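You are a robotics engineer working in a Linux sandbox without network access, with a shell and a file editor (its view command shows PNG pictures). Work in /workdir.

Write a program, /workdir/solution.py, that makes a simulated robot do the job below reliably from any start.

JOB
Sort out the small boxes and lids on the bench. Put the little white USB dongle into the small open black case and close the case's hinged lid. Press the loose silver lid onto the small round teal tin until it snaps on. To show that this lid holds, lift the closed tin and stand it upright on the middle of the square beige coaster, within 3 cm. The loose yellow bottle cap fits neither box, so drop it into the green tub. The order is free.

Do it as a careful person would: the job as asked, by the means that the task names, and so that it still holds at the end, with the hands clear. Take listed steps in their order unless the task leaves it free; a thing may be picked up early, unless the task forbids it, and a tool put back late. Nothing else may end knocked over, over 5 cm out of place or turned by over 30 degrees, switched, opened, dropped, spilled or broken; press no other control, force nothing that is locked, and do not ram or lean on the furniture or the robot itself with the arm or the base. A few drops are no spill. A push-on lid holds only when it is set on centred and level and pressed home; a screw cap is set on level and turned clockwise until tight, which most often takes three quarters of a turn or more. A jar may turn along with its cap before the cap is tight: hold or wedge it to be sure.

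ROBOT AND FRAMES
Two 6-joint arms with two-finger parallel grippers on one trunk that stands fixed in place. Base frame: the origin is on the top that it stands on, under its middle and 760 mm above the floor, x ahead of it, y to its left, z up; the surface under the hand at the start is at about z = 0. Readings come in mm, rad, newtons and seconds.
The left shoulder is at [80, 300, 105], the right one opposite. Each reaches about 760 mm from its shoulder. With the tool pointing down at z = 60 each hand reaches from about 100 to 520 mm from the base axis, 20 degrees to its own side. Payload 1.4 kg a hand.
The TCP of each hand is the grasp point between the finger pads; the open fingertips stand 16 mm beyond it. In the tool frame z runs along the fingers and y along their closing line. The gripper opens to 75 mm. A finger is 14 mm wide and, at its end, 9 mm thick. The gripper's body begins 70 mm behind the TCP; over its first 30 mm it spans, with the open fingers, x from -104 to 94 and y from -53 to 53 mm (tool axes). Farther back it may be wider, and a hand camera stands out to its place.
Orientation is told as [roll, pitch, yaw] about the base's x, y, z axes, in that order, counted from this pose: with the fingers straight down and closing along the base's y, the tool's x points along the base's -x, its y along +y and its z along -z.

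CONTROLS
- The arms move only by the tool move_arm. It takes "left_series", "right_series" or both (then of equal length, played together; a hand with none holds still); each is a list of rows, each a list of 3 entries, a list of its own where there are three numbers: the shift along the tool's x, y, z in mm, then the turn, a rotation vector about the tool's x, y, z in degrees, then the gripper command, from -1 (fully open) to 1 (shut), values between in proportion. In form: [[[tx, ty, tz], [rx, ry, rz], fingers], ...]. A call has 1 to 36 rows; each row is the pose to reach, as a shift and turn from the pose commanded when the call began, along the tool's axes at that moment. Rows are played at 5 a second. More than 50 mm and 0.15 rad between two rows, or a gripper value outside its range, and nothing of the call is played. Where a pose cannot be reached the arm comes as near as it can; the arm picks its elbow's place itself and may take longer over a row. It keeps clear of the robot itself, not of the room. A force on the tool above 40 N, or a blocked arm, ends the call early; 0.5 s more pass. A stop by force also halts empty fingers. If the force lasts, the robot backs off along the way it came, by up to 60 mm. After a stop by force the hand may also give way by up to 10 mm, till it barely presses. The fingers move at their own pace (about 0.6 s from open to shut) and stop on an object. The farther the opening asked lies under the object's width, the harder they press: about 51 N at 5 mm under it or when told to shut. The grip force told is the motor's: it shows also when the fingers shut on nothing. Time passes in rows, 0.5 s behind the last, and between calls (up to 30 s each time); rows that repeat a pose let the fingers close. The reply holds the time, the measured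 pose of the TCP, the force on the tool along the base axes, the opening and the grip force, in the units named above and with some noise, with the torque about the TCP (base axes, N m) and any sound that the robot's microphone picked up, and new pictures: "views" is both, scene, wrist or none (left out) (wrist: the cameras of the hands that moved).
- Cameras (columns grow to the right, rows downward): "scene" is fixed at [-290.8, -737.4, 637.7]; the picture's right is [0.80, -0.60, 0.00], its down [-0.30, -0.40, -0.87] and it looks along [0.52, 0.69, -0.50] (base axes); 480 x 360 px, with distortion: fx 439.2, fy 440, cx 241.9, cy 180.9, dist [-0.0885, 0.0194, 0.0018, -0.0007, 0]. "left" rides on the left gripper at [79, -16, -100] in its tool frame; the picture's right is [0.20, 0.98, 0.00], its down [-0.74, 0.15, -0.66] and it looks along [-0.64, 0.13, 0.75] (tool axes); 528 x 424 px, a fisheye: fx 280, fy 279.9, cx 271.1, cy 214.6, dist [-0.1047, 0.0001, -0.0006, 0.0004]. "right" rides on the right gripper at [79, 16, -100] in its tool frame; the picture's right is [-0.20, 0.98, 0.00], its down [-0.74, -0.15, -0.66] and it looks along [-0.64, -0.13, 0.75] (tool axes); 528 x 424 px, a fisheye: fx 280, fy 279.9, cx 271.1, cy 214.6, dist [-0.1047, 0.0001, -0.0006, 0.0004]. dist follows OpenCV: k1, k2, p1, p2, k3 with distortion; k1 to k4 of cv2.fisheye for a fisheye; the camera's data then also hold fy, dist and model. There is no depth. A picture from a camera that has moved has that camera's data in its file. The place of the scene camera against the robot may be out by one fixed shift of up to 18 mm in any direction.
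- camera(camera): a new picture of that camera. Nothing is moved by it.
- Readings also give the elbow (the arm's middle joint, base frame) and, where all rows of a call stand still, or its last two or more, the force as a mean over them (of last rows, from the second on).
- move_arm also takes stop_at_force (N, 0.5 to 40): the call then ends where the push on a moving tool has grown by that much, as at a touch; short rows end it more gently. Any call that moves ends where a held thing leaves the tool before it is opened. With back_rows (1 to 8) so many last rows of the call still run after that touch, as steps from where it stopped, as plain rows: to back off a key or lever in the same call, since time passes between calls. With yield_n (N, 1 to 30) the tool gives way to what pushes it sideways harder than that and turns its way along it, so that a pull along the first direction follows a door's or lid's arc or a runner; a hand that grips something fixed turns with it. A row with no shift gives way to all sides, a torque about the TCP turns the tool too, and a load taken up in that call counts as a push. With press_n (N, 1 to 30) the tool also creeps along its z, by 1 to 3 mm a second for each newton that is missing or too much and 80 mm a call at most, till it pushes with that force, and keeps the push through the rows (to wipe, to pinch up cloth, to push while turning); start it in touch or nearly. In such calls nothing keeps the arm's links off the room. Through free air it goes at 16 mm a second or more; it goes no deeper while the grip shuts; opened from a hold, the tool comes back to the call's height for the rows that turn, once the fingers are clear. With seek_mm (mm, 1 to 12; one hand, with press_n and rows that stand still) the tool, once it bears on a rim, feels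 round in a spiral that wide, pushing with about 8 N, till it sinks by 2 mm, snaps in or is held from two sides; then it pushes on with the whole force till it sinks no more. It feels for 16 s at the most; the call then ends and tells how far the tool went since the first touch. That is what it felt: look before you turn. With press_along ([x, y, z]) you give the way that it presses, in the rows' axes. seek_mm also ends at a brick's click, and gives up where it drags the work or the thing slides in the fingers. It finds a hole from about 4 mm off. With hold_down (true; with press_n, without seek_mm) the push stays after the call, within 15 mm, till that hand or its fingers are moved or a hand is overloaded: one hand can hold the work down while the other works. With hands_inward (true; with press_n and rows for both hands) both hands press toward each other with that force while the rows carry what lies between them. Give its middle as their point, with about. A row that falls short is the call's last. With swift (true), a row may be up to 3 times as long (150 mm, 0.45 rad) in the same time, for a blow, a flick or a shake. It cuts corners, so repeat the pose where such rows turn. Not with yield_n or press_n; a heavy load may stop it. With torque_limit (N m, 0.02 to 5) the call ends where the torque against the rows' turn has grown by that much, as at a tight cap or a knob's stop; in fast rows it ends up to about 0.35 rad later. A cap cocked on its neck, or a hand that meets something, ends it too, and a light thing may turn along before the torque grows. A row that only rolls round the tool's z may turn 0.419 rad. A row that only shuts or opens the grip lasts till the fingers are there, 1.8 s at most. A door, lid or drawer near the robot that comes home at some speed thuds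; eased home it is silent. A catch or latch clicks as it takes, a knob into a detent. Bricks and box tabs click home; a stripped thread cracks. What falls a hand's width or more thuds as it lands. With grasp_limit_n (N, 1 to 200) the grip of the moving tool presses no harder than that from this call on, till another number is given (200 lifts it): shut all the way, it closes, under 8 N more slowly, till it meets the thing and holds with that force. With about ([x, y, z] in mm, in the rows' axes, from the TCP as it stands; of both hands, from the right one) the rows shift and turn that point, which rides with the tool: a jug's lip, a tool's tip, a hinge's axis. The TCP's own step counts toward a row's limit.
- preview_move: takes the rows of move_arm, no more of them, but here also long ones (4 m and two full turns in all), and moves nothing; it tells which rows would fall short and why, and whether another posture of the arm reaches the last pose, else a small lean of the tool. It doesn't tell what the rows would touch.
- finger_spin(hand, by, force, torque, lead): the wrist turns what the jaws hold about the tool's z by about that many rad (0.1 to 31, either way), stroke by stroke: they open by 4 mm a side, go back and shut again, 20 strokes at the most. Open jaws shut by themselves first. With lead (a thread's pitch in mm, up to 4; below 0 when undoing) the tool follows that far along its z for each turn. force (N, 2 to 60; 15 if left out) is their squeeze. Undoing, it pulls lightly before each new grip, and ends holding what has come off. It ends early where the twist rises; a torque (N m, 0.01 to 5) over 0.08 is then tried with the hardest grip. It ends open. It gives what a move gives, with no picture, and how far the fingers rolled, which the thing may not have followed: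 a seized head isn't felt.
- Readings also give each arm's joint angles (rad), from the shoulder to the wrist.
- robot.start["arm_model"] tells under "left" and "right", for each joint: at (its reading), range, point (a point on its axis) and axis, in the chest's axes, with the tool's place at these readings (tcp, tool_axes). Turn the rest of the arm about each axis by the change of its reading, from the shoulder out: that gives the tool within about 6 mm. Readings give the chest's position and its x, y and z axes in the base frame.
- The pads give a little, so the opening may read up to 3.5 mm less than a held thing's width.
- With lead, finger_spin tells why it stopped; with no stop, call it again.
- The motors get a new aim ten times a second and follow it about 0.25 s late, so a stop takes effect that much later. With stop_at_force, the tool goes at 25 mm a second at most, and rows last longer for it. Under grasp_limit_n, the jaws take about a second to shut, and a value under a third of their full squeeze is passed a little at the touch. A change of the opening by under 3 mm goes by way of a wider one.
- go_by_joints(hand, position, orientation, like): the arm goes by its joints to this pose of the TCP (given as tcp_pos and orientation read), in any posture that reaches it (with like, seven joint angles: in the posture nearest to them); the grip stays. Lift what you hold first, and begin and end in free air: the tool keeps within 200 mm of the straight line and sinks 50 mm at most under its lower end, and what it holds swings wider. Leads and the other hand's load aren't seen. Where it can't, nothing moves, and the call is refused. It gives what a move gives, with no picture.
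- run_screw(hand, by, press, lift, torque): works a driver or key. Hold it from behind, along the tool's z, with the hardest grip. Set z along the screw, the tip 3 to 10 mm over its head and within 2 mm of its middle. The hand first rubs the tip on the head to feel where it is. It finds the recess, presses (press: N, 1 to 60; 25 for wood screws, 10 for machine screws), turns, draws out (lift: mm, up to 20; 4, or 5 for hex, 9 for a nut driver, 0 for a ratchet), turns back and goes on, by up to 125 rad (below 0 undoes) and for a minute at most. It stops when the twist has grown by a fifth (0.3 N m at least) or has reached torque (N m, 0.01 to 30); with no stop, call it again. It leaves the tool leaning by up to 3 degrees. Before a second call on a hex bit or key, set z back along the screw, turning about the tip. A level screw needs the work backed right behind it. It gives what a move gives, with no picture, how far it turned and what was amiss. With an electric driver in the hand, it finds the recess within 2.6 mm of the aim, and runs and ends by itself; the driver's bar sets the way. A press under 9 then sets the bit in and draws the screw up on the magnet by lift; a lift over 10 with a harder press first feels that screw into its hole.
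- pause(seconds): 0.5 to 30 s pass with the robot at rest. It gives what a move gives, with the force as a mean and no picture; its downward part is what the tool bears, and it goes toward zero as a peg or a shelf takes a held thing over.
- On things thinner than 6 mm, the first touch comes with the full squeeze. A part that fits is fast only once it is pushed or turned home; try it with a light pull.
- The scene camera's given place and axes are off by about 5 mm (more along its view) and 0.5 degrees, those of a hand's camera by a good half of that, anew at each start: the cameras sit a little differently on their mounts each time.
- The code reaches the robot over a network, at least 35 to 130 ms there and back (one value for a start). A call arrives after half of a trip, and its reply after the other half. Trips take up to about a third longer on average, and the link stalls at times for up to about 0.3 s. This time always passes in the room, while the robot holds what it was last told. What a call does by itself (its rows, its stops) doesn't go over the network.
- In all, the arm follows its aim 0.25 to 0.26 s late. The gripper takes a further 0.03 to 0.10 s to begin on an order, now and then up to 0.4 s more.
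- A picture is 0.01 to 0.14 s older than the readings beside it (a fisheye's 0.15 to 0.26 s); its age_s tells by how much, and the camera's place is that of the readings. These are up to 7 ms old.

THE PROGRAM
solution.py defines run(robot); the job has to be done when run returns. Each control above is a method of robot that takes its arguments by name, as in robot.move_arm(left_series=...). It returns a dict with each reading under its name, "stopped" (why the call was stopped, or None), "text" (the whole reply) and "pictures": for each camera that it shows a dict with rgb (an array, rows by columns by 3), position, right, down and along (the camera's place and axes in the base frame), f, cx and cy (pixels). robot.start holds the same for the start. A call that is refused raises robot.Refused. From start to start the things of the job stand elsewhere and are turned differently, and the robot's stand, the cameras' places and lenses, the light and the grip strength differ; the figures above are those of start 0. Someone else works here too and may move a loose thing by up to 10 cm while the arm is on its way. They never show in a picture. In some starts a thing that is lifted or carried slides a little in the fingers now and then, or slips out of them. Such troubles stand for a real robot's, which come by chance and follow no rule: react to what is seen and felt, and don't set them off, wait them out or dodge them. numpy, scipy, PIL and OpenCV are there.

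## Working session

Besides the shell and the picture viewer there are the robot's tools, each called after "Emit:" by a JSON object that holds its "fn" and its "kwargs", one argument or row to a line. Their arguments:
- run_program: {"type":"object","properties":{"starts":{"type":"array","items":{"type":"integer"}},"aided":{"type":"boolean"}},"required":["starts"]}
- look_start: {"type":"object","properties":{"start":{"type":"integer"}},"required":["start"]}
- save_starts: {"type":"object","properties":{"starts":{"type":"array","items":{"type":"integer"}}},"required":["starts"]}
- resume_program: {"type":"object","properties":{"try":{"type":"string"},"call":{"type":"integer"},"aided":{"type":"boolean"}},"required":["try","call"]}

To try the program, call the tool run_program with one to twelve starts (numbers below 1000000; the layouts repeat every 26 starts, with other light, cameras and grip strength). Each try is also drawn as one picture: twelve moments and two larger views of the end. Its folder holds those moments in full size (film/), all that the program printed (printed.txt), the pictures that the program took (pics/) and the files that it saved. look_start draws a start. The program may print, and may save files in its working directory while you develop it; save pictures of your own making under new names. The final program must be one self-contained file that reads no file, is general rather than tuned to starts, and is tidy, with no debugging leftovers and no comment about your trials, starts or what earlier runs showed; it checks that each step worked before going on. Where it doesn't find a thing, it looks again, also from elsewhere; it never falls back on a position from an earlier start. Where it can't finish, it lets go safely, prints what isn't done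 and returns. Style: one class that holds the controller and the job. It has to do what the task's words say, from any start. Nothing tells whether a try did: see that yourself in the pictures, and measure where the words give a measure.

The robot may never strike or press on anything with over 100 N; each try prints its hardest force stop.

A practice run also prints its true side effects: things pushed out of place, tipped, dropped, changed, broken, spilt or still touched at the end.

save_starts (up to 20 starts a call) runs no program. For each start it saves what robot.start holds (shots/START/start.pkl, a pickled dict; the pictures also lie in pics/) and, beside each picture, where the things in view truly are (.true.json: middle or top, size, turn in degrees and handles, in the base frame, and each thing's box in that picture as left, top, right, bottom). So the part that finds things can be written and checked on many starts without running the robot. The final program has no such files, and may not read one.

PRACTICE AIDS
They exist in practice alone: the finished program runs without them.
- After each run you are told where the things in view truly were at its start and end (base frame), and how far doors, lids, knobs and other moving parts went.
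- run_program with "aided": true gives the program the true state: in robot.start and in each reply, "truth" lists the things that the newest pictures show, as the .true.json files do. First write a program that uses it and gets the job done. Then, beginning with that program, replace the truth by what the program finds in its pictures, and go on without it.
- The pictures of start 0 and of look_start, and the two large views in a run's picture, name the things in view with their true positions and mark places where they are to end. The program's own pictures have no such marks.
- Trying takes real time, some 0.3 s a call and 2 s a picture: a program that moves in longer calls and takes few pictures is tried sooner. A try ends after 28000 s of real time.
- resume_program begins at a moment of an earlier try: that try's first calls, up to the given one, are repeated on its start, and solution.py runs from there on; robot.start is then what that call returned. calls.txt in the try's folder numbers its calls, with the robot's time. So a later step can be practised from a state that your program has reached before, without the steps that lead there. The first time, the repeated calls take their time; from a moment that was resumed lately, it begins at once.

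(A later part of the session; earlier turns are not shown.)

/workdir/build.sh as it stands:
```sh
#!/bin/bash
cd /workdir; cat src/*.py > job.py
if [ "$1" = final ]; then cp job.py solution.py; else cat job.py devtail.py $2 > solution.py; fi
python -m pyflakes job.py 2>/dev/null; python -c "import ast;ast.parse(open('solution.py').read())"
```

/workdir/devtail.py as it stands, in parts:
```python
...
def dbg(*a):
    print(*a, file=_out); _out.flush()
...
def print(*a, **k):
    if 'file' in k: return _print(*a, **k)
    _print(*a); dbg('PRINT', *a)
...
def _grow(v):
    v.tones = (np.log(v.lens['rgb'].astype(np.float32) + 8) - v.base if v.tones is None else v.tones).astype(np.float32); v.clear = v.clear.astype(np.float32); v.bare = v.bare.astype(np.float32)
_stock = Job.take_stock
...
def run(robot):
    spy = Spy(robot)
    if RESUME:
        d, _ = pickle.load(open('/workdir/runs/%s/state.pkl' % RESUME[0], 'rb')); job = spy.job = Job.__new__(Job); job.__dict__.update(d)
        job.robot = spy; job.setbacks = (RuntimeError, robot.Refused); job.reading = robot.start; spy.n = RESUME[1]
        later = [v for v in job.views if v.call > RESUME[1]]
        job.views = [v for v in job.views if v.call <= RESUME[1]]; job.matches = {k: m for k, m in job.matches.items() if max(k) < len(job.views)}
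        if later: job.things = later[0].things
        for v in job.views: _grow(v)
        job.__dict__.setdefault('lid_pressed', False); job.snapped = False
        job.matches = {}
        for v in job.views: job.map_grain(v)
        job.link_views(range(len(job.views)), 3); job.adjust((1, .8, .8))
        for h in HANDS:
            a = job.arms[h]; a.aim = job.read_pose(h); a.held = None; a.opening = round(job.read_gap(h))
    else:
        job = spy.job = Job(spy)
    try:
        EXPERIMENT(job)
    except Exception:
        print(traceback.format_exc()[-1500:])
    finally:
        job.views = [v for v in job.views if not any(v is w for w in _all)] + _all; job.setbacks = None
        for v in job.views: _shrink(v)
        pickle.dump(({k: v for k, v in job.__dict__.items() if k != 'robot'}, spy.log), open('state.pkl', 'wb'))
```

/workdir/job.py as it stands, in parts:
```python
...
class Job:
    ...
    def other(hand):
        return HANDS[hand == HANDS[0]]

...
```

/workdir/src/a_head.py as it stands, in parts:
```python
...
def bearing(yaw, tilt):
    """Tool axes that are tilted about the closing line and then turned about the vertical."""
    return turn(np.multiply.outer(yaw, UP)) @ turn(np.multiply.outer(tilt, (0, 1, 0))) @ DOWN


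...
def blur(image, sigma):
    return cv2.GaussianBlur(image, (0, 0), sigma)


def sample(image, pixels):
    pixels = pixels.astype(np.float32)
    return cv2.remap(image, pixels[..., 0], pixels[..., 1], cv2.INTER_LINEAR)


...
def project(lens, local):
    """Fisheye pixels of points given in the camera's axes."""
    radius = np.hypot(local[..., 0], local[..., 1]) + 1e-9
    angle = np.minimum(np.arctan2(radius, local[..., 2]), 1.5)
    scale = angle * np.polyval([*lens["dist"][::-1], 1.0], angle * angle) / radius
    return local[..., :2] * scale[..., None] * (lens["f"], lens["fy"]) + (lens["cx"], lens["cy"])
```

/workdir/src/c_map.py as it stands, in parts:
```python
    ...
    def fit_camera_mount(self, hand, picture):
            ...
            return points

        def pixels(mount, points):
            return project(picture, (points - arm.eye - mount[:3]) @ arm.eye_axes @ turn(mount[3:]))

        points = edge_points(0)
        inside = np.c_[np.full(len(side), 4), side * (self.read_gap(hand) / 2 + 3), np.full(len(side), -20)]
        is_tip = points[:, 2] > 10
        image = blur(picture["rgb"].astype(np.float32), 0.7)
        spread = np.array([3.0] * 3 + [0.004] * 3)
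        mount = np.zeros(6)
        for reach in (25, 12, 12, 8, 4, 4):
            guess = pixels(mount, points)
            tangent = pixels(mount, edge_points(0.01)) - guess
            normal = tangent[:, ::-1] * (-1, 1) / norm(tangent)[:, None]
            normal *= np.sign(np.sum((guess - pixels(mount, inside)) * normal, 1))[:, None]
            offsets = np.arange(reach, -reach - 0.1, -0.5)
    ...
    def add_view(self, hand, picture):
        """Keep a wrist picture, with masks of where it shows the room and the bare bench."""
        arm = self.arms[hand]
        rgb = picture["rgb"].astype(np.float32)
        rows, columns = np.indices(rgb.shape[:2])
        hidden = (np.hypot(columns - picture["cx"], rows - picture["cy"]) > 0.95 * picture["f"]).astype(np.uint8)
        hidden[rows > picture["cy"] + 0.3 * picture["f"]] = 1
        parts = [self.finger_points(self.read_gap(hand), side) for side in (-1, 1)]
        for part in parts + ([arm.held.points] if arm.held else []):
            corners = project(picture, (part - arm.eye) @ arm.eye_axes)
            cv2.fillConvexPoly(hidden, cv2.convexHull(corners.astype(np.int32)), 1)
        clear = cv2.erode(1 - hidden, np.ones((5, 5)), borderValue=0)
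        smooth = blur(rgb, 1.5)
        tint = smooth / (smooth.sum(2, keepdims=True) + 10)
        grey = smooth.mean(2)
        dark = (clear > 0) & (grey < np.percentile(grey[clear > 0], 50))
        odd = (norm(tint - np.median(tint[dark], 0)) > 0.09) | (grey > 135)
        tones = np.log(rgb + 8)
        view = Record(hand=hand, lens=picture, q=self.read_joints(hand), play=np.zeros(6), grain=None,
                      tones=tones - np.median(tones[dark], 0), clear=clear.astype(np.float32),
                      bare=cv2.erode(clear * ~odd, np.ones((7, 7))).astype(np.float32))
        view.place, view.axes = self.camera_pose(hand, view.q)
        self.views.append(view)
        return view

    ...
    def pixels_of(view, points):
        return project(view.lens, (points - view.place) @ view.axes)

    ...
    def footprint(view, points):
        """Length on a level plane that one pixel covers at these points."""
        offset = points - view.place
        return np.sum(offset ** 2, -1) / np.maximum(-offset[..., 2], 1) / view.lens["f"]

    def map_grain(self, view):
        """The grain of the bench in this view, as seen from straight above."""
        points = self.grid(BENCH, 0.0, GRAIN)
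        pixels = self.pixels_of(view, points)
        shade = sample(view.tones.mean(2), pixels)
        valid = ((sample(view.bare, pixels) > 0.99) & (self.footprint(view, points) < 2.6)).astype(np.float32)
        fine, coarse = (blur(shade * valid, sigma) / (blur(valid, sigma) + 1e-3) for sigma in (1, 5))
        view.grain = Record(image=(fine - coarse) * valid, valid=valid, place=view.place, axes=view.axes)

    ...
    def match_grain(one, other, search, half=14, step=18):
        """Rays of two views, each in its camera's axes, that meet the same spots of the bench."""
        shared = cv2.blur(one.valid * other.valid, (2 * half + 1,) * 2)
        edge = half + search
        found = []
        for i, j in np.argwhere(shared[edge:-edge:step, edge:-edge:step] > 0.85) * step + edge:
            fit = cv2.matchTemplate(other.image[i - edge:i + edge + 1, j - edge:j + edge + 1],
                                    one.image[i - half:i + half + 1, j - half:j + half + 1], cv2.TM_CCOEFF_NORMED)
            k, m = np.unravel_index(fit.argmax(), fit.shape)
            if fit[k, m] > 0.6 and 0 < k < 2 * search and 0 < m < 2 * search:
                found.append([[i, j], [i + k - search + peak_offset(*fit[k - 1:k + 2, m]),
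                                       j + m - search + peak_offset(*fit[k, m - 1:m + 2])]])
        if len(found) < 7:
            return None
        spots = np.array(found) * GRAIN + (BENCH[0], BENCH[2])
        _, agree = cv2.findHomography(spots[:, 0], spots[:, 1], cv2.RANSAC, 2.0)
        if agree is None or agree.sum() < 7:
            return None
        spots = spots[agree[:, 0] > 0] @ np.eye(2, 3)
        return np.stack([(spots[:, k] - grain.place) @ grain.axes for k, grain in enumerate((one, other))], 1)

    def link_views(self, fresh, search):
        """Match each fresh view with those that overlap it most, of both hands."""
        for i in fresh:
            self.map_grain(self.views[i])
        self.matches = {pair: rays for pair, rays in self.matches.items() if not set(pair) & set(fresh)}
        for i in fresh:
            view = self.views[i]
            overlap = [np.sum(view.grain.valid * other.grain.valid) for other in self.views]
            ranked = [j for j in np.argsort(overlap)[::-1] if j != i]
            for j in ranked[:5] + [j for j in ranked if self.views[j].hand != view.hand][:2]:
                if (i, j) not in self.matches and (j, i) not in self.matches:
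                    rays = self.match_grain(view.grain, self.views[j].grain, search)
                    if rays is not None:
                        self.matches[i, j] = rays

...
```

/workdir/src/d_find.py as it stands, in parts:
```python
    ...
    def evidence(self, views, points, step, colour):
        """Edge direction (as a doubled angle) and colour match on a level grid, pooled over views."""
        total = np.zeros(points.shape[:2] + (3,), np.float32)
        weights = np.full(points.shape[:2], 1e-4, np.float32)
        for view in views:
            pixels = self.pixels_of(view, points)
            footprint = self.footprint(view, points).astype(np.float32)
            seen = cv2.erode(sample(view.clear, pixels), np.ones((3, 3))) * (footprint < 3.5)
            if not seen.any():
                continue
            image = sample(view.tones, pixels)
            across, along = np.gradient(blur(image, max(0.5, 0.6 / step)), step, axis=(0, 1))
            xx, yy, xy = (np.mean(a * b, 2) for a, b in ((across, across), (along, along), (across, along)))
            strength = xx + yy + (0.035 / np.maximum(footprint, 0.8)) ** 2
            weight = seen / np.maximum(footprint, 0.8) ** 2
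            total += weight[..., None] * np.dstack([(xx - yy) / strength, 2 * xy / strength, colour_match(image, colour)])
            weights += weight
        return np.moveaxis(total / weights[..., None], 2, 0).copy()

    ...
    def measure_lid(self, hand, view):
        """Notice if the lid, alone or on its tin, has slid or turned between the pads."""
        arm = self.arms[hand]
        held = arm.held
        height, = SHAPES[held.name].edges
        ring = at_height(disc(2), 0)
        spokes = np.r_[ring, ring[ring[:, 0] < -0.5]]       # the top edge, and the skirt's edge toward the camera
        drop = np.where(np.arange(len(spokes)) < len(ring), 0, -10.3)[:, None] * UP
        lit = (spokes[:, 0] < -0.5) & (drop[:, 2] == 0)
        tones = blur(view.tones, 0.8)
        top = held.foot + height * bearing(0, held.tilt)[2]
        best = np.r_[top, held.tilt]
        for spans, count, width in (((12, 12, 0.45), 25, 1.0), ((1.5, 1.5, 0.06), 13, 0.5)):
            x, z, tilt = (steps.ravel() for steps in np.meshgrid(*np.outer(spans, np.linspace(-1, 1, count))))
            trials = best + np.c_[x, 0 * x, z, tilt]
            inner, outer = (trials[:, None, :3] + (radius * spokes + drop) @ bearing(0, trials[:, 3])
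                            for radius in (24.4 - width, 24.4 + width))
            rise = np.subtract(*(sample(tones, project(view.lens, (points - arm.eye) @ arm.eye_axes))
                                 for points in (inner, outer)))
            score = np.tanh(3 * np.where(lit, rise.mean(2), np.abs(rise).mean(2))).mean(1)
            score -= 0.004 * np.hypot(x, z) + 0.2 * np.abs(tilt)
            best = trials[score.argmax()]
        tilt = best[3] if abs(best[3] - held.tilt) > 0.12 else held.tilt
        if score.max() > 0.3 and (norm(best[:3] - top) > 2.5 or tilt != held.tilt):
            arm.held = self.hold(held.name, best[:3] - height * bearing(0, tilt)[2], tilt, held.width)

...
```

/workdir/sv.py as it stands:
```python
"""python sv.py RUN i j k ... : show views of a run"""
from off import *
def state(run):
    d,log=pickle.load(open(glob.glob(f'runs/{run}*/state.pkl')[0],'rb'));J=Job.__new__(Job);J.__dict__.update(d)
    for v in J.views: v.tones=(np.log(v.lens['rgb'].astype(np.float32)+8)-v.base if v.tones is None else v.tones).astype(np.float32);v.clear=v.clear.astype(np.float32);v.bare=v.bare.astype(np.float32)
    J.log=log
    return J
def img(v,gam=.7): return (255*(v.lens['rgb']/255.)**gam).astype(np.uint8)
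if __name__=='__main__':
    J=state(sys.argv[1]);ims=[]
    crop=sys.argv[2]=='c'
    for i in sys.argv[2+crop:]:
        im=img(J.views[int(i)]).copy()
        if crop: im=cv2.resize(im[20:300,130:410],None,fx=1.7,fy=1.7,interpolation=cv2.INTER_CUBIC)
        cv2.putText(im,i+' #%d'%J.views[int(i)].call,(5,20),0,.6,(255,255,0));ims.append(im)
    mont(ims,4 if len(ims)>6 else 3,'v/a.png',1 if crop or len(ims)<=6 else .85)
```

Emit:
{"fn": "run_program", "kwargs": {
  "starts": [90,91,92,93,94,95,96,97,99,100,112,115]
}}

```text
start 90: the program ran to its end; ended at 458 s after 137 calls; force stops 0; side effects: none; picture: runs/031_start90/film.png
truly, at the start (base frame, mm): usb dongle middle [186.0, -4.0, 4.0], turned 16.0 degrees; charging case middle [346.0, 144.0, 15.0], turned 146.0 degrees; charging case lid middle [324.0, 111.0, 58.0], turned to 100.0 degrees (shut 0.0, open 100.0); string cleaner tin middle [106.0, -122.0, 39.0], turned -73.0 degrees; stone coaster middle [380.0, -112.0, 6.0], turned -57.0 degrees; lid middle [250.0, -310.0, 7.0], turned 0.0 degrees; dead cell tub middle [337.0, -423.0, 35.0], turned -14.0 degrees; tin lid middle [350.0, -230.0, 6.0], turned 0.0 degrees; headphones middle [270.0, 430.0, 37.0], turned 80.0 degrees; pen pot middle [380.0, 590.0, 49.0], turned 0.0 degrees; marker pen middle [50.0, 530.0, 9.0], turned 70.0 degrees
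truly, at the end (base frame, mm): charging case middle [346.0, 144.0, 15.0], turned 146.0 degrees; charging case lid middle [346.0, 144.0, 36.0], turned to -0.0 degrees (shut 0.0, open 100.0); string cleaner tin middle [378.0, -111.0, 50.0], turned -14.0 degrees; stone coaster middle [380.0, -112.0, 6.0], turned -57.0 degrees; lid middle [338.0, -424.0, 11.0], turned 45.0 degrees; dead cell tub middle [337.0, -423.0, 35.0], turned -14.0 degrees; headphones middle [270.0, 430.0, 37.0], turned 80.0 degrees; pen pot middle [380.0, 590.0, 49.0], turned 0.0 degrees; tin lid middle [378.0, -111.0, 87.0], turned 14.0 degrees; marker pen middle [50.0, 530.0, 9.0], turned 70.0 degrees; tumbler middle [150.0, 750.0, 46.0], turned 0.0 degrees
truly, parts that move: charging case lid turns from 0 (shut) to 100 (open) degrees: 100 at the start, -0 to 100 on the way, -0 at the end

start 91: the program did not end by itself; ended at 304 s after 102 calls; force stops 0; side effects: string tin/cap is still touched; picture: runs/031_start91/film.png
truly, at the start (base frame, mm): usb dongle middle [157.0, 110.0, 4.0], turned 32.0 degrees; charging case middle [313.0, 160.0, 15.0], turned -34.0 degrees; charging case lid middle [335.0, 193.0, 58.0], turned to 100.0 degrees (shut 0.0, open 100.0); string cleaner tin middle [116.0, 27.0, 39.0], turned 131.0 degrees; stone coaster middle [360.0, -10.0, 6.0], turned 143.0 degrees; lid middle [250.0, -210.0, 7.0], turned 0.0 degrees; dead cell tub middle [323.0, -392.0, 35.0], turned -5.0 degrees; tin lid middle [350.0, -130.0, 6.0], turned 0.0 degrees; headphones middle [270.0, 530.0, 37.0], turned 80.0 degrees; pen pot middle [380.0, 690.0, 49.0], turned 0.0 degrees
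truly, at the end (base frame, mm): charging case middle [313.0, 160.0, 15.0], turned -34.0 degrees; charging case lid middle [313.0, 160.0, 36.0], turned to -0.0 degrees (shut 0.0, open 100.0); string cleaner tin middle [116.0, 27.0, 39.0], turned 131.0 degrees; stone coaster middle [360.0, -10.0, 6.0], turned 143.0 degrees; lid middle [326.0, -393.0, 11.0], turned 45.0 degrees; dead cell tub middle [323.0, -392.0, 35.0], turned -5.0 degrees; tin lid middle [164.0, 15.0, 109.0], turned -105.0 degrees; headphones middle [270.0, 530.0, 37.0], turned 80.0 degrees; pen pot middle [380.0, 690.0, 49.0], turned 0.0 degrees; marker pen middle [50.0, 630.0, 9.0], turned 70.0 degrees
truly, parts that move: charging case lid turns from 0 (shut) to 100 (open) degrees: 100 at the start, -0 to 100 on the way, -0 at the end

start 92: the program ran to its end; ended at 461 s after 141 calls; force stops 0; side effects: none; picture: runs/031_start92/film.png
truly, at the start (base frame, mm): usb dongle middle [218.0, 193.0, 4.0], turned -67.0 degrees; charging case middle [356.0, 222.0, 15.0], turned 138.0 degrees; charging case lid middle [330.0, 192.0, 58.0], turned to 100.0 degrees (shut 0.0, open 100.0); string cleaner tin middle [145.0, 24.0, 39.0], turned -138.0 degrees; stone coaster middle [315.0, 63.0, 6.0], turned 177.0 degrees; lid middle [250.0, -260.0, 7.0], turned 0.0 degrees; dead cell tub middle [287.0, -416.0, 35.0], turned 72.0 degrees; tin lid middle [350.0, -180.0, 6.0], turned 0.0 degrees; headphones middle [270.0, 480.0, 37.0], turned 80.0 degrees; pen pot middle [380.0, 640.0, 49.0], turned 0.0 degrees
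truly, at the end (base frame, mm): charging case middle [356.0, 222.0, 15.0], turned 138.0 degrees; charging case lid middle [356.0, 222.0, 36.0], turned to -0.0 degrees (shut 0.0, open 100.0); string cleaner tin middle [315.0, 64.0, 50.0], turned -21.0 degrees; stone coaster middle [315.0, 63.0, 6.0], turned 177.0 degrees; lid middle [284.0, -419.0, 11.0], turned -30.0 degrees; dead cell tub middle [287.0, -416.0, 35.0], turned 72.0 degrees; headphones middle [270.0, 480.0, 37.0], turned 80.0 degrees; pen pot middle [380.0, 640.0, 49.0], turned 0.0 degrees; tin lid middle [315.0, 64.0, 87.0], turned 105.0 degrees; marker pen middle [50.0, 580.0, 9.0], turned 70.0 degrees
truly, parts that move: charging case lid turns from 0 (shut) to 100 (open) degrees: 100 at the start, -0 to 100 on the way, -0 at the end

start 93: the program ran to its end; ended at 486 s after 140 calls; force stops 0; side effects: none; picture: runs/031_start93/film.png
truly, at the start (base frame, mm): usb dongle middle [251.0, 21.0, 4.0], turned -155.0 degrees; charging case middle [397.0, 127.0, 15.0], turned -172.0 degrees; charging case lid middle [402.0, 88.0, 58.0], turned to 100.0 degrees (shut 0.0, open 100.0); string cleaner tin middle [178.0, -81.0, 39.0], turned 3.0 degrees; stone coaster middle [371.0, -117.0, 6.0], turned 72.0 degrees; lid middle [250.0, -310.0, 7.0], turned 0.0 degrees; dead cell tub middle [291.0, -478.0, 35.0], turned 80.0 degrees; tin lid middle [350.0, -230.0, 6.0], turned 0.0 degrees; headphones middle [270.0, 430.0, 37.0], turned 80.0 degrees; pen pot middle [380.0, 590.0, 49.0], turned 0.0 degrees; marker pen middle [50.0, 530.0, 9.0], turned 70.0 degrees
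truly, at the end (base frame, mm): charging case middle [397.0, 127.0, 15.0], turned -172.0 degrees; charging case lid middle [397.0, 127.0, 36.0], turned to -0.0 degrees (shut 0.0, open 100.0); string cleaner tin middle [371.0, -116.0, 50.0], turned 33.0 degrees; stone coaster middle [371.0, -117.0, 6.0], turned 72.0 degrees; lid middle [290.0, -481.0, 11.0], turned -15.0 degrees; dead cell tub middle [291.0, -478.0, 35.0], turned 80.0 degrees; headphones middle [270.0, 430.0, 37.0], turned 80.0 degrees; tin lid middle [371.0, -116.0, 87.0], turned 15.0 degrees
truly, parts that move: charging case lid turns from 0 (shut) to 100 (open) degrees: 100 at the start, -0 to 100 on the way, -0 at the end

start 94: the program ran to its end; ended at 430 s after 140 calls; force stops 0; side effects: none; picture: runs/031_start94/film.png
truly, at the start (base frame, mm): usb dongle middle [190.0, 32.0, 4.0], turned -103.0 degrees; charging case middle [426.0, 182.0, 15.0], turned -33.0 degrees; charging case lid middle [448.0, 215.0, 58.0], turned to 100.0 degrees (shut 0.0, open 100.0); string cleaner tin middle [200.0, -114.0, 39.0], turned 93.0 degrees; stone coaster middle [240.0, 112.0, 6.0], turned -91.0 degrees; lid middle [250.0, -210.0, 7.0], turned 0.0 degrees; dead cell tub middle [255.0, -317.0, 35.0], turned -126.0 degrees; tin lid middle [350.0, -130.0, 6.0], turned 0.0 degrees; headphones middle [270.0, 530.0, 37.0], turned 80.0 degrees; pen pot middle [380.0, 690.0, 49.0], turned 0.0 degrees
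truly, at the end (base frame, mm): charging case middle [427.0, 181.0, 15.0], turned -33.0 degrees; charging case lid middle [427.0, 181.0, 36.0], turned to -0.0 degrees (shut 0.0, open 100.0); string cleaner tin middle [246.0, 108.0, 50.0], turned 106.0 degrees; stone coaster middle [240.0, 112.0, 6.0], turned -91.0 degrees; lid middle [252.0, -320.0, 11.0], turned -84.0 degrees; dead cell tub middle [255.0, -317.0, 35.0], turned -126.0 degrees; headphones middle [270.0, 530.0, 37.0], turned 80.0 degrees; tin lid middle [246.0, 108.0, 87.0], turned -31.0 degrees; pen pot middle [380.0, 690.0, 49.0], turned 0.0 degrees; marker pen middle [50.0, 630.0, 9.0], turned 70.0 degrees
truly, parts that move: charging case lid turns from 0 (shut) to 100 (open) degrees: 100 at the start, -0 to 100 on the way, -0 at the end

start 95: the program ran to its end; ended at 456 s after 147 calls; force stops 0; side effects: none; picture: runs/031_start95/film.png
truly, at the start (base frame, mm): usb dongle middle [165.0, 112.0, 4.0], turned -64.0 degrees; charging case middle [431.0, 217.0, 15.0], turned 75.0 degrees; charging case lid middle [393.0, 227.0, 58.0], turned to 100.0 degrees (shut 0.0, open 100.0); string cleaner tin middle [143.0, -150.0, 39.0], turned -53.0 degrees; stone coaster middle [304.0, -9.0, 6.0], turned -61.0 degrees; lid middle [250.0, -210.0, 7.0], turned 0.0 degrees; dead cell tub middle [355.0, -323.0, 35.0], turned 15.0 degrees; tin lid middle [350.0, -130.0, 6.0], turned 0.0 degrees; headphones middle [270.0, 530.0, 37.0], turned 80.0 degrees; pen pot middle [380.0, 690.0, 49.0], turned 0.0 degrees
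truly, at the end (base frame, mm): charging case middle [431.0, 217.0, 15.0], turned 74.0 degrees; charging case lid middle [431.0, 217.0, 36.0], turned to -0.0 degrees (shut 0.0, open 100.0); string cleaner tin middle [302.0, -11.0, 50.0], turned -131.0 degrees; stone coaster middle [304.0, -9.0, 6.0], turned -61.0 degrees; lid middle [355.0, -327.0, 11.0], turned -105.0 degrees; dead cell tub middle [355.0, -323.0, 35.0], turned 15.0 degrees; headphones middle [270.0, 530.0, 37.0], turned 80.0 degrees; pen pot middle [380.0, 690.0, 49.0], turned 0.0 degrees; marker pen middle [50.0, 630.0, 9.0], turned 70.0 degrees; tin lid middle [302.0, -11.0, 87.0], turned -150.0 degrees
truly, parts that move: charging case lid turns from 0 (shut) to 100 (open) degrees: 100 at the start, -0 to 100 on the way, -0 at the end

start 96: the program ran to its end; ended at 417 s after 140 calls; force stops 0; side effects: none; picture: runs/031_start96/film.png
truly, at the start (base frame, mm): usb dongle middle [262.0, 167.0, 4.0], turned 68.0 degrees; charging case middle [304.0, 321.0, 15.0], turned -109.0 degrees; charging case lid middle [341.0, 308.0, 58.0], turned to 100.0 degrees (shut 0.0, open 100.0); string cleaner tin middle [107.0, -91.0, 39.0], turned 123.0 degrees; stone coaster middle [362.0, 67.0, 6.0], turned -66.0 degrees; lid middle [250.0, -210.0, 7.0], turned 0.0 degrees; dead cell tub middle [287.0, -382.0, 35.0], turned 165.0 degrees; tin lid middle [350.0, -130.0, 6.0], turned 0.0 degrees; headphones middle [270.0, 530.0, 37.0], turned 80.0 degrees; pen pot middle [380.0, 690.0, 49.0], turned 0.0 degrees
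truly, at the end (base frame, mm): charging case middle [304.0, 321.0, 15.0], turned -109.0 degrees; charging case lid middle [304.0, 321.0, 36.0], turned to -0.0 degrees (shut 0.0, open 100.0); string cleaner tin middle [362.0, 66.0, 50.0], turned 172.0 degrees; stone coaster middle [362.0, 67.0, 6.0], turned -66.0 degrees; lid middle [284.0, -384.0, 11.0], turned -45.0 degrees; dead cell tub middle [287.0, -382.0, 35.0], turned 165.0 degrees; headphones middle [270.0, 530.0, 37.0], turned 80.0 degrees; tin lid middle [362.0, 66.0, 87.0], turned 30.0 degrees; marker pen middle [50.0, 630.0, 9.0], turned 70.0 degrees
truly, parts that move: charging case lid turns from 0 (shut) to 100 (open) degrees: 100 at the start, -0 to 100 on the way, -0 at the end

start 97: the program ran to its end; ended at 435 s after 139 calls; force stops 0; side effects: none; picture: runs/031_start97/film.png
truly, at the start (base frame, mm): usb dongle middle [243.0, 48.0, 4.0], turned 139.0 degrees; charging case middle [270.0, 207.0, 15.0], turned 135.0 degrees; charging case lid middle [242.0, 179.0, 58.0], turned to 100.0 degrees (shut 0.0, open 100.0); string cleaner tin middle [175.0, -170.0, 39.0], turned -63.0 degrees; stone coaster middle [376.0, -41.0, 6.0], turned -117.0 degrees; lid middle [250.0, -310.0, 7.0], turned 0.0 degrees; dead cell tub middle [375.0, -353.0, 35.0], turned 144.0 degrees; tin lid middle [350.0, -230.0, 6.0], turned 0.0 degrees; headphones middle [270.0, 430.0, 37.0], turned 80.0 degrees; pen pot middle [380.0, 590.0, 49.0], turned 0.0 degrees; marker pen middle [50.0, 530.0, 9.0], turned 70.0 degrees
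truly, at the end (base frame, mm): charging case middle [270.0, 207.0, 15.0], turned 135.0 degrees; charging case lid middle [270.0, 207.0, 36.0], turned to -0.0 degrees (shut 0.0, open 100.0); string cleaner tin middle [375.0, -42.0, 50.0], turned 71.0 degrees; stone coaster middle [376.0, -41.0, 6.0], turned -118.0 degrees; lid middle [371.0, -356.0, 11.0], turned 15.0 degrees; dead cell tub middle [375.0, -353.0, 35.0], turned 144.0 degrees; headphones middle [270.0, 430.0, 37.0], turned 80.0 degrees; pen pot middle [380.0, 590.0, 49.0], turned 0.0 degrees; marker pen middle [50.0, 530.0, 9.0], turned 70.0 degrees; tin lid middle [375.0, -42.0, 87.0], turned 59.0 degrees; tumbler middle [150.0, 750.0, 46.0], turned 0.0 degrees
truly, parts that move: charging case lid turns from 0 (shut) to 100 (open) degrees: 100 at the start, -0 to 100 on the way, -0 at the end

start 99: the program ran to its end; ended at 566 s after 176 calls; force stops 0; side effects: none; picture: runs/031_start99/film.png
truly, at the start (base frame, mm): usb dongle middle [318.0, 181.0, 4.0], turned -136.0 degrees; charging case middle [238.0, 150.0, 15.0], turned -66.0 degrees; charging case lid middle [274.0, 166.0, 58.0], turned to 100.0 degrees (shut 0.0, open 100.0); string cleaner tin middle [171.0, 37.0, 39.0], turned 84.0 degrees; stone coaster middle [401.0, -36.0, 6.0], turned 161.0 degrees; lid middle [250.0, -260.0, 7.0], turned 0.0 degrees; dead cell tub middle [266.0, -410.0, 35.0], turned -94.0 degrees; tin lid middle [350.0, -180.0, 6.0], turned 0.0 degrees; headphones middle [270.0, 480.0, 37.0], turned 80.0 degrees; pen pot middle [380.0, 640.0, 49.0], turned 0.0 degrees
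truly, at the end (base frame, mm): charging case middle [238.0, 150.0, 15.0], turned -67.0 degrees; charging case lid middle [238.0, 150.0, 36.0], turned to -0.0 degrees (shut 0.0, open 100.0); string cleaner tin middle [400.0, -36.0, 50.0], turned -95.0 degrees; stone coaster middle [401.0, -36.0, 6.0], turned 161.0 degrees; lid middle [266.0, -412.0, 11.0], turned -15.0 degrees; dead cell tub middle [266.0, -410.0, 35.0], turned -94.0 degrees; headphones middle [270.0, 480.0, 37.0], turned 80.0 degrees; marker pen middle [50.0, 580.0, 9.0], turned 70.0 degrees; tin lid middle [400.0, -36.0, 87.0], turned -149.0 degrees
truly, parts that move: charging case lid turns from 0 (shut) to 100 (open) degrees: 100 at the start, -0 to 100 on the way, -0 at the end
Setback: the dongle was not found

start 100: the program ran to its end; ended at 403 s after 139 calls; force stops 0; side effects: none; picture: runs/031_start100/film.png
truly, at the start (base frame, mm): usb dongle middle [224.0, 92.0, 4.0], turned 98.0 degrees; charging case middle [368.0, 150.0, 15.0], turned 167.0 degrees; charging case lid middle [359.0, 111.0, 58.0], turned to 100.0 degrees (shut 0.0, open 100.0); string cleaner tin middle [202.0, -157.0, 39.0], turned -81.0 degrees; stone coaster middle [296.0, -3.0, 6.0], turned -81.0 degrees; lid middle [250.0, -310.0, 7.0], turned 0.0 degrees; dead cell tub middle [247.0, -412.0, 35.0], turned 111.0 degrees; tin lid middle [350.0, -230.0, 6.0], turned 0.0 degrees; headphones middle [270.0, 430.0, 37.0], turned 80.0 degrees; pen pot middle [380.0, 590.0, 49.0], turned 0.0 degrees; marker pen middle [50.0, 530.0, 9.0], turned 70.0 degrees
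truly, at the end (base frame, mm): charging case middle [368.0, 150.0, 15.0], turned 167.0 degrees; charging case lid middle [368.0, 150.0, 36.0], turned to -0.0 degrees (shut 0.0, open 100.0); string cleaner tin middle [295.0, -4.0, 50.0], turned -111.0 degrees; stone coaster middle [296.0, -3.0, 6.0], turned -81.0 degrees; lid middle [246.0, -414.0, 11.0], turned -75.0 degrees; dead cell tub middle [247.0, -412.0, 35.0], turned 111.0 degrees; headphones middle [270.0, 430.0, 37.0], turned 80.0 degrees; marker pen middle [50.0, 530.0, 9.0], turned 70.0 degrees; tin lid middle [295.0, -4.0, 87.0], turned -120.0 degrees
truly, parts that move: charging case lid turns from 0 (shut) to 100 (open) degrees: 100 at the start, -0 to 100 on the way, -0 at the end

start 112: the program ran to its end; ended at 458 s after 150 calls; force stops 0; side effects: none; picture: runs/031_start112/film.png
truly, at the start (base frame, mm): usb dongle middle [172.0, 227.0, 4.0], turned 21.0 degrees; charging case middle [386.0, 268.0, 15.0], turned -139.0 degrees; charging case lid middle [412.0, 238.0, 58.0], turned to 100.0 degrees (shut 0.0, open 100.0); string cleaner tin middle [142.0, 13.0, 39.0], turned -127.0 degrees; stone coaster middle [281.0, 147.0, 6.0], turned 79.0 degrees; lid middle [250.0, -110.0, 7.0], turned 0.0 degrees; dead cell tub middle [321.0, -301.0, 35.0], turned 151.0 degrees; tin lid middle [350.0, -30.0, 6.0], turned 0.0 degrees; headphones middle [270.0, 630.0, 37.0], turned 80.0 degrees
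truly, at the end (base frame, mm): charging case middle [386.0, 268.0, 15.0], turned -139.0 degrees; charging case lid middle [386.0, 268.0, 36.0], turned to -0.0 degrees (shut 0.0, open 100.0); string cleaner tin middle [282.0, 147.0, 50.0], turned -80.0 degrees; stone coaster middle [281.0, 147.0, 6.0], turned 79.0 degrees; lid middle [319.0, -301.0, 11.0], turned 15.0 degrees; dead cell tub middle [321.0, -301.0, 35.0], turned 151.0 degrees; tin lid middle [282.0, 147.0, 87.0], turned 30.0 degrees; headphones middle [270.0, 630.0, 37.0], turned 80.0 degrees; marker pen middle [50.0, 730.0, 9.0], turned 70.0 degrees; pen pot middle [380.0, 790.0, 49.0], turned 0.0 degrees
truly, parts that move: charging case lid turns from 0 (shut) to 100 (open) degrees: 100 at the start, -0 to 100 on the way, -0 at the end

start 115: the program did not end by itself; ended at 331 s after 108 calls; force stops 0; side effects: string tin/cap is still touched; picture: runs/031_start115/film.png
truly, at the start (base frame, mm): usb dongle middle [118.0, -33.0, 4.0], turned 17.0 degrees; charging case middle [359.0, 103.0, 15.0], turned -170.0 degrees; charging case lid middle [366.0, 64.0, 58.0], turned to 100.0 degrees (shut 0.0, open 100.0); string cleaner tin middle [169.0, -204.0, 39.0], turned 23.0 degrees; stone coaster middle [336.0, -88.0, 6.0], turned -71.0 degrees; lid middle [250.0, -310.0, 7.0], turned 0.0 degrees; dead cell tub middle [365.0, -486.0, 35.0], turned -84.0 degrees; tin lid middle [350.0, -230.0, 6.0], turned 0.0 degrees; headphones middle [270.0, 430.0, 37.0], turned 80.0 degrees; pen pot middle [380.0, 590.0, 49.0], turned 0.0 degrees; marker pen middle [50.0, 530.0, 9.0], turned 70.0 degrees
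truly, at the end (base frame, mm): charging case middle [359.0, 103.0, 15.0], turned -170.0 degrees; charging case lid middle [359.0, 103.0, 36.0], turned to -0.0 degrees (shut 0.0, open 100.0); string cleaner tin middle [169.0, -204.0, 39.0], turned 23.0 degrees; stone coaster middle [336.0, -88.0, 6.0], turned -71.0 degrees; dead cell tub middle [365.0, -486.0, 35.0], turned -84.0 degrees; tin lid middle [203.0, -170.0, 107.0], turned -30.0 degrees; headphones middle [270.0, 430.0, 37.0], turned 80.0 degrees; pen pot middle [380.0, 590.0, 49.0], turned 0.0 degrees; marker pen middle [50.0, 530.0, 9.0], turned 70.0 degrees; tumbler middle [150.0, 750.0, 46.0], turned 0.0 degrees
truly, parts that move: charging case lid turns from 0 (shut) to 100 (open) degrees: 100 at the start, -0 to 100 on the way, -0 at the end
```

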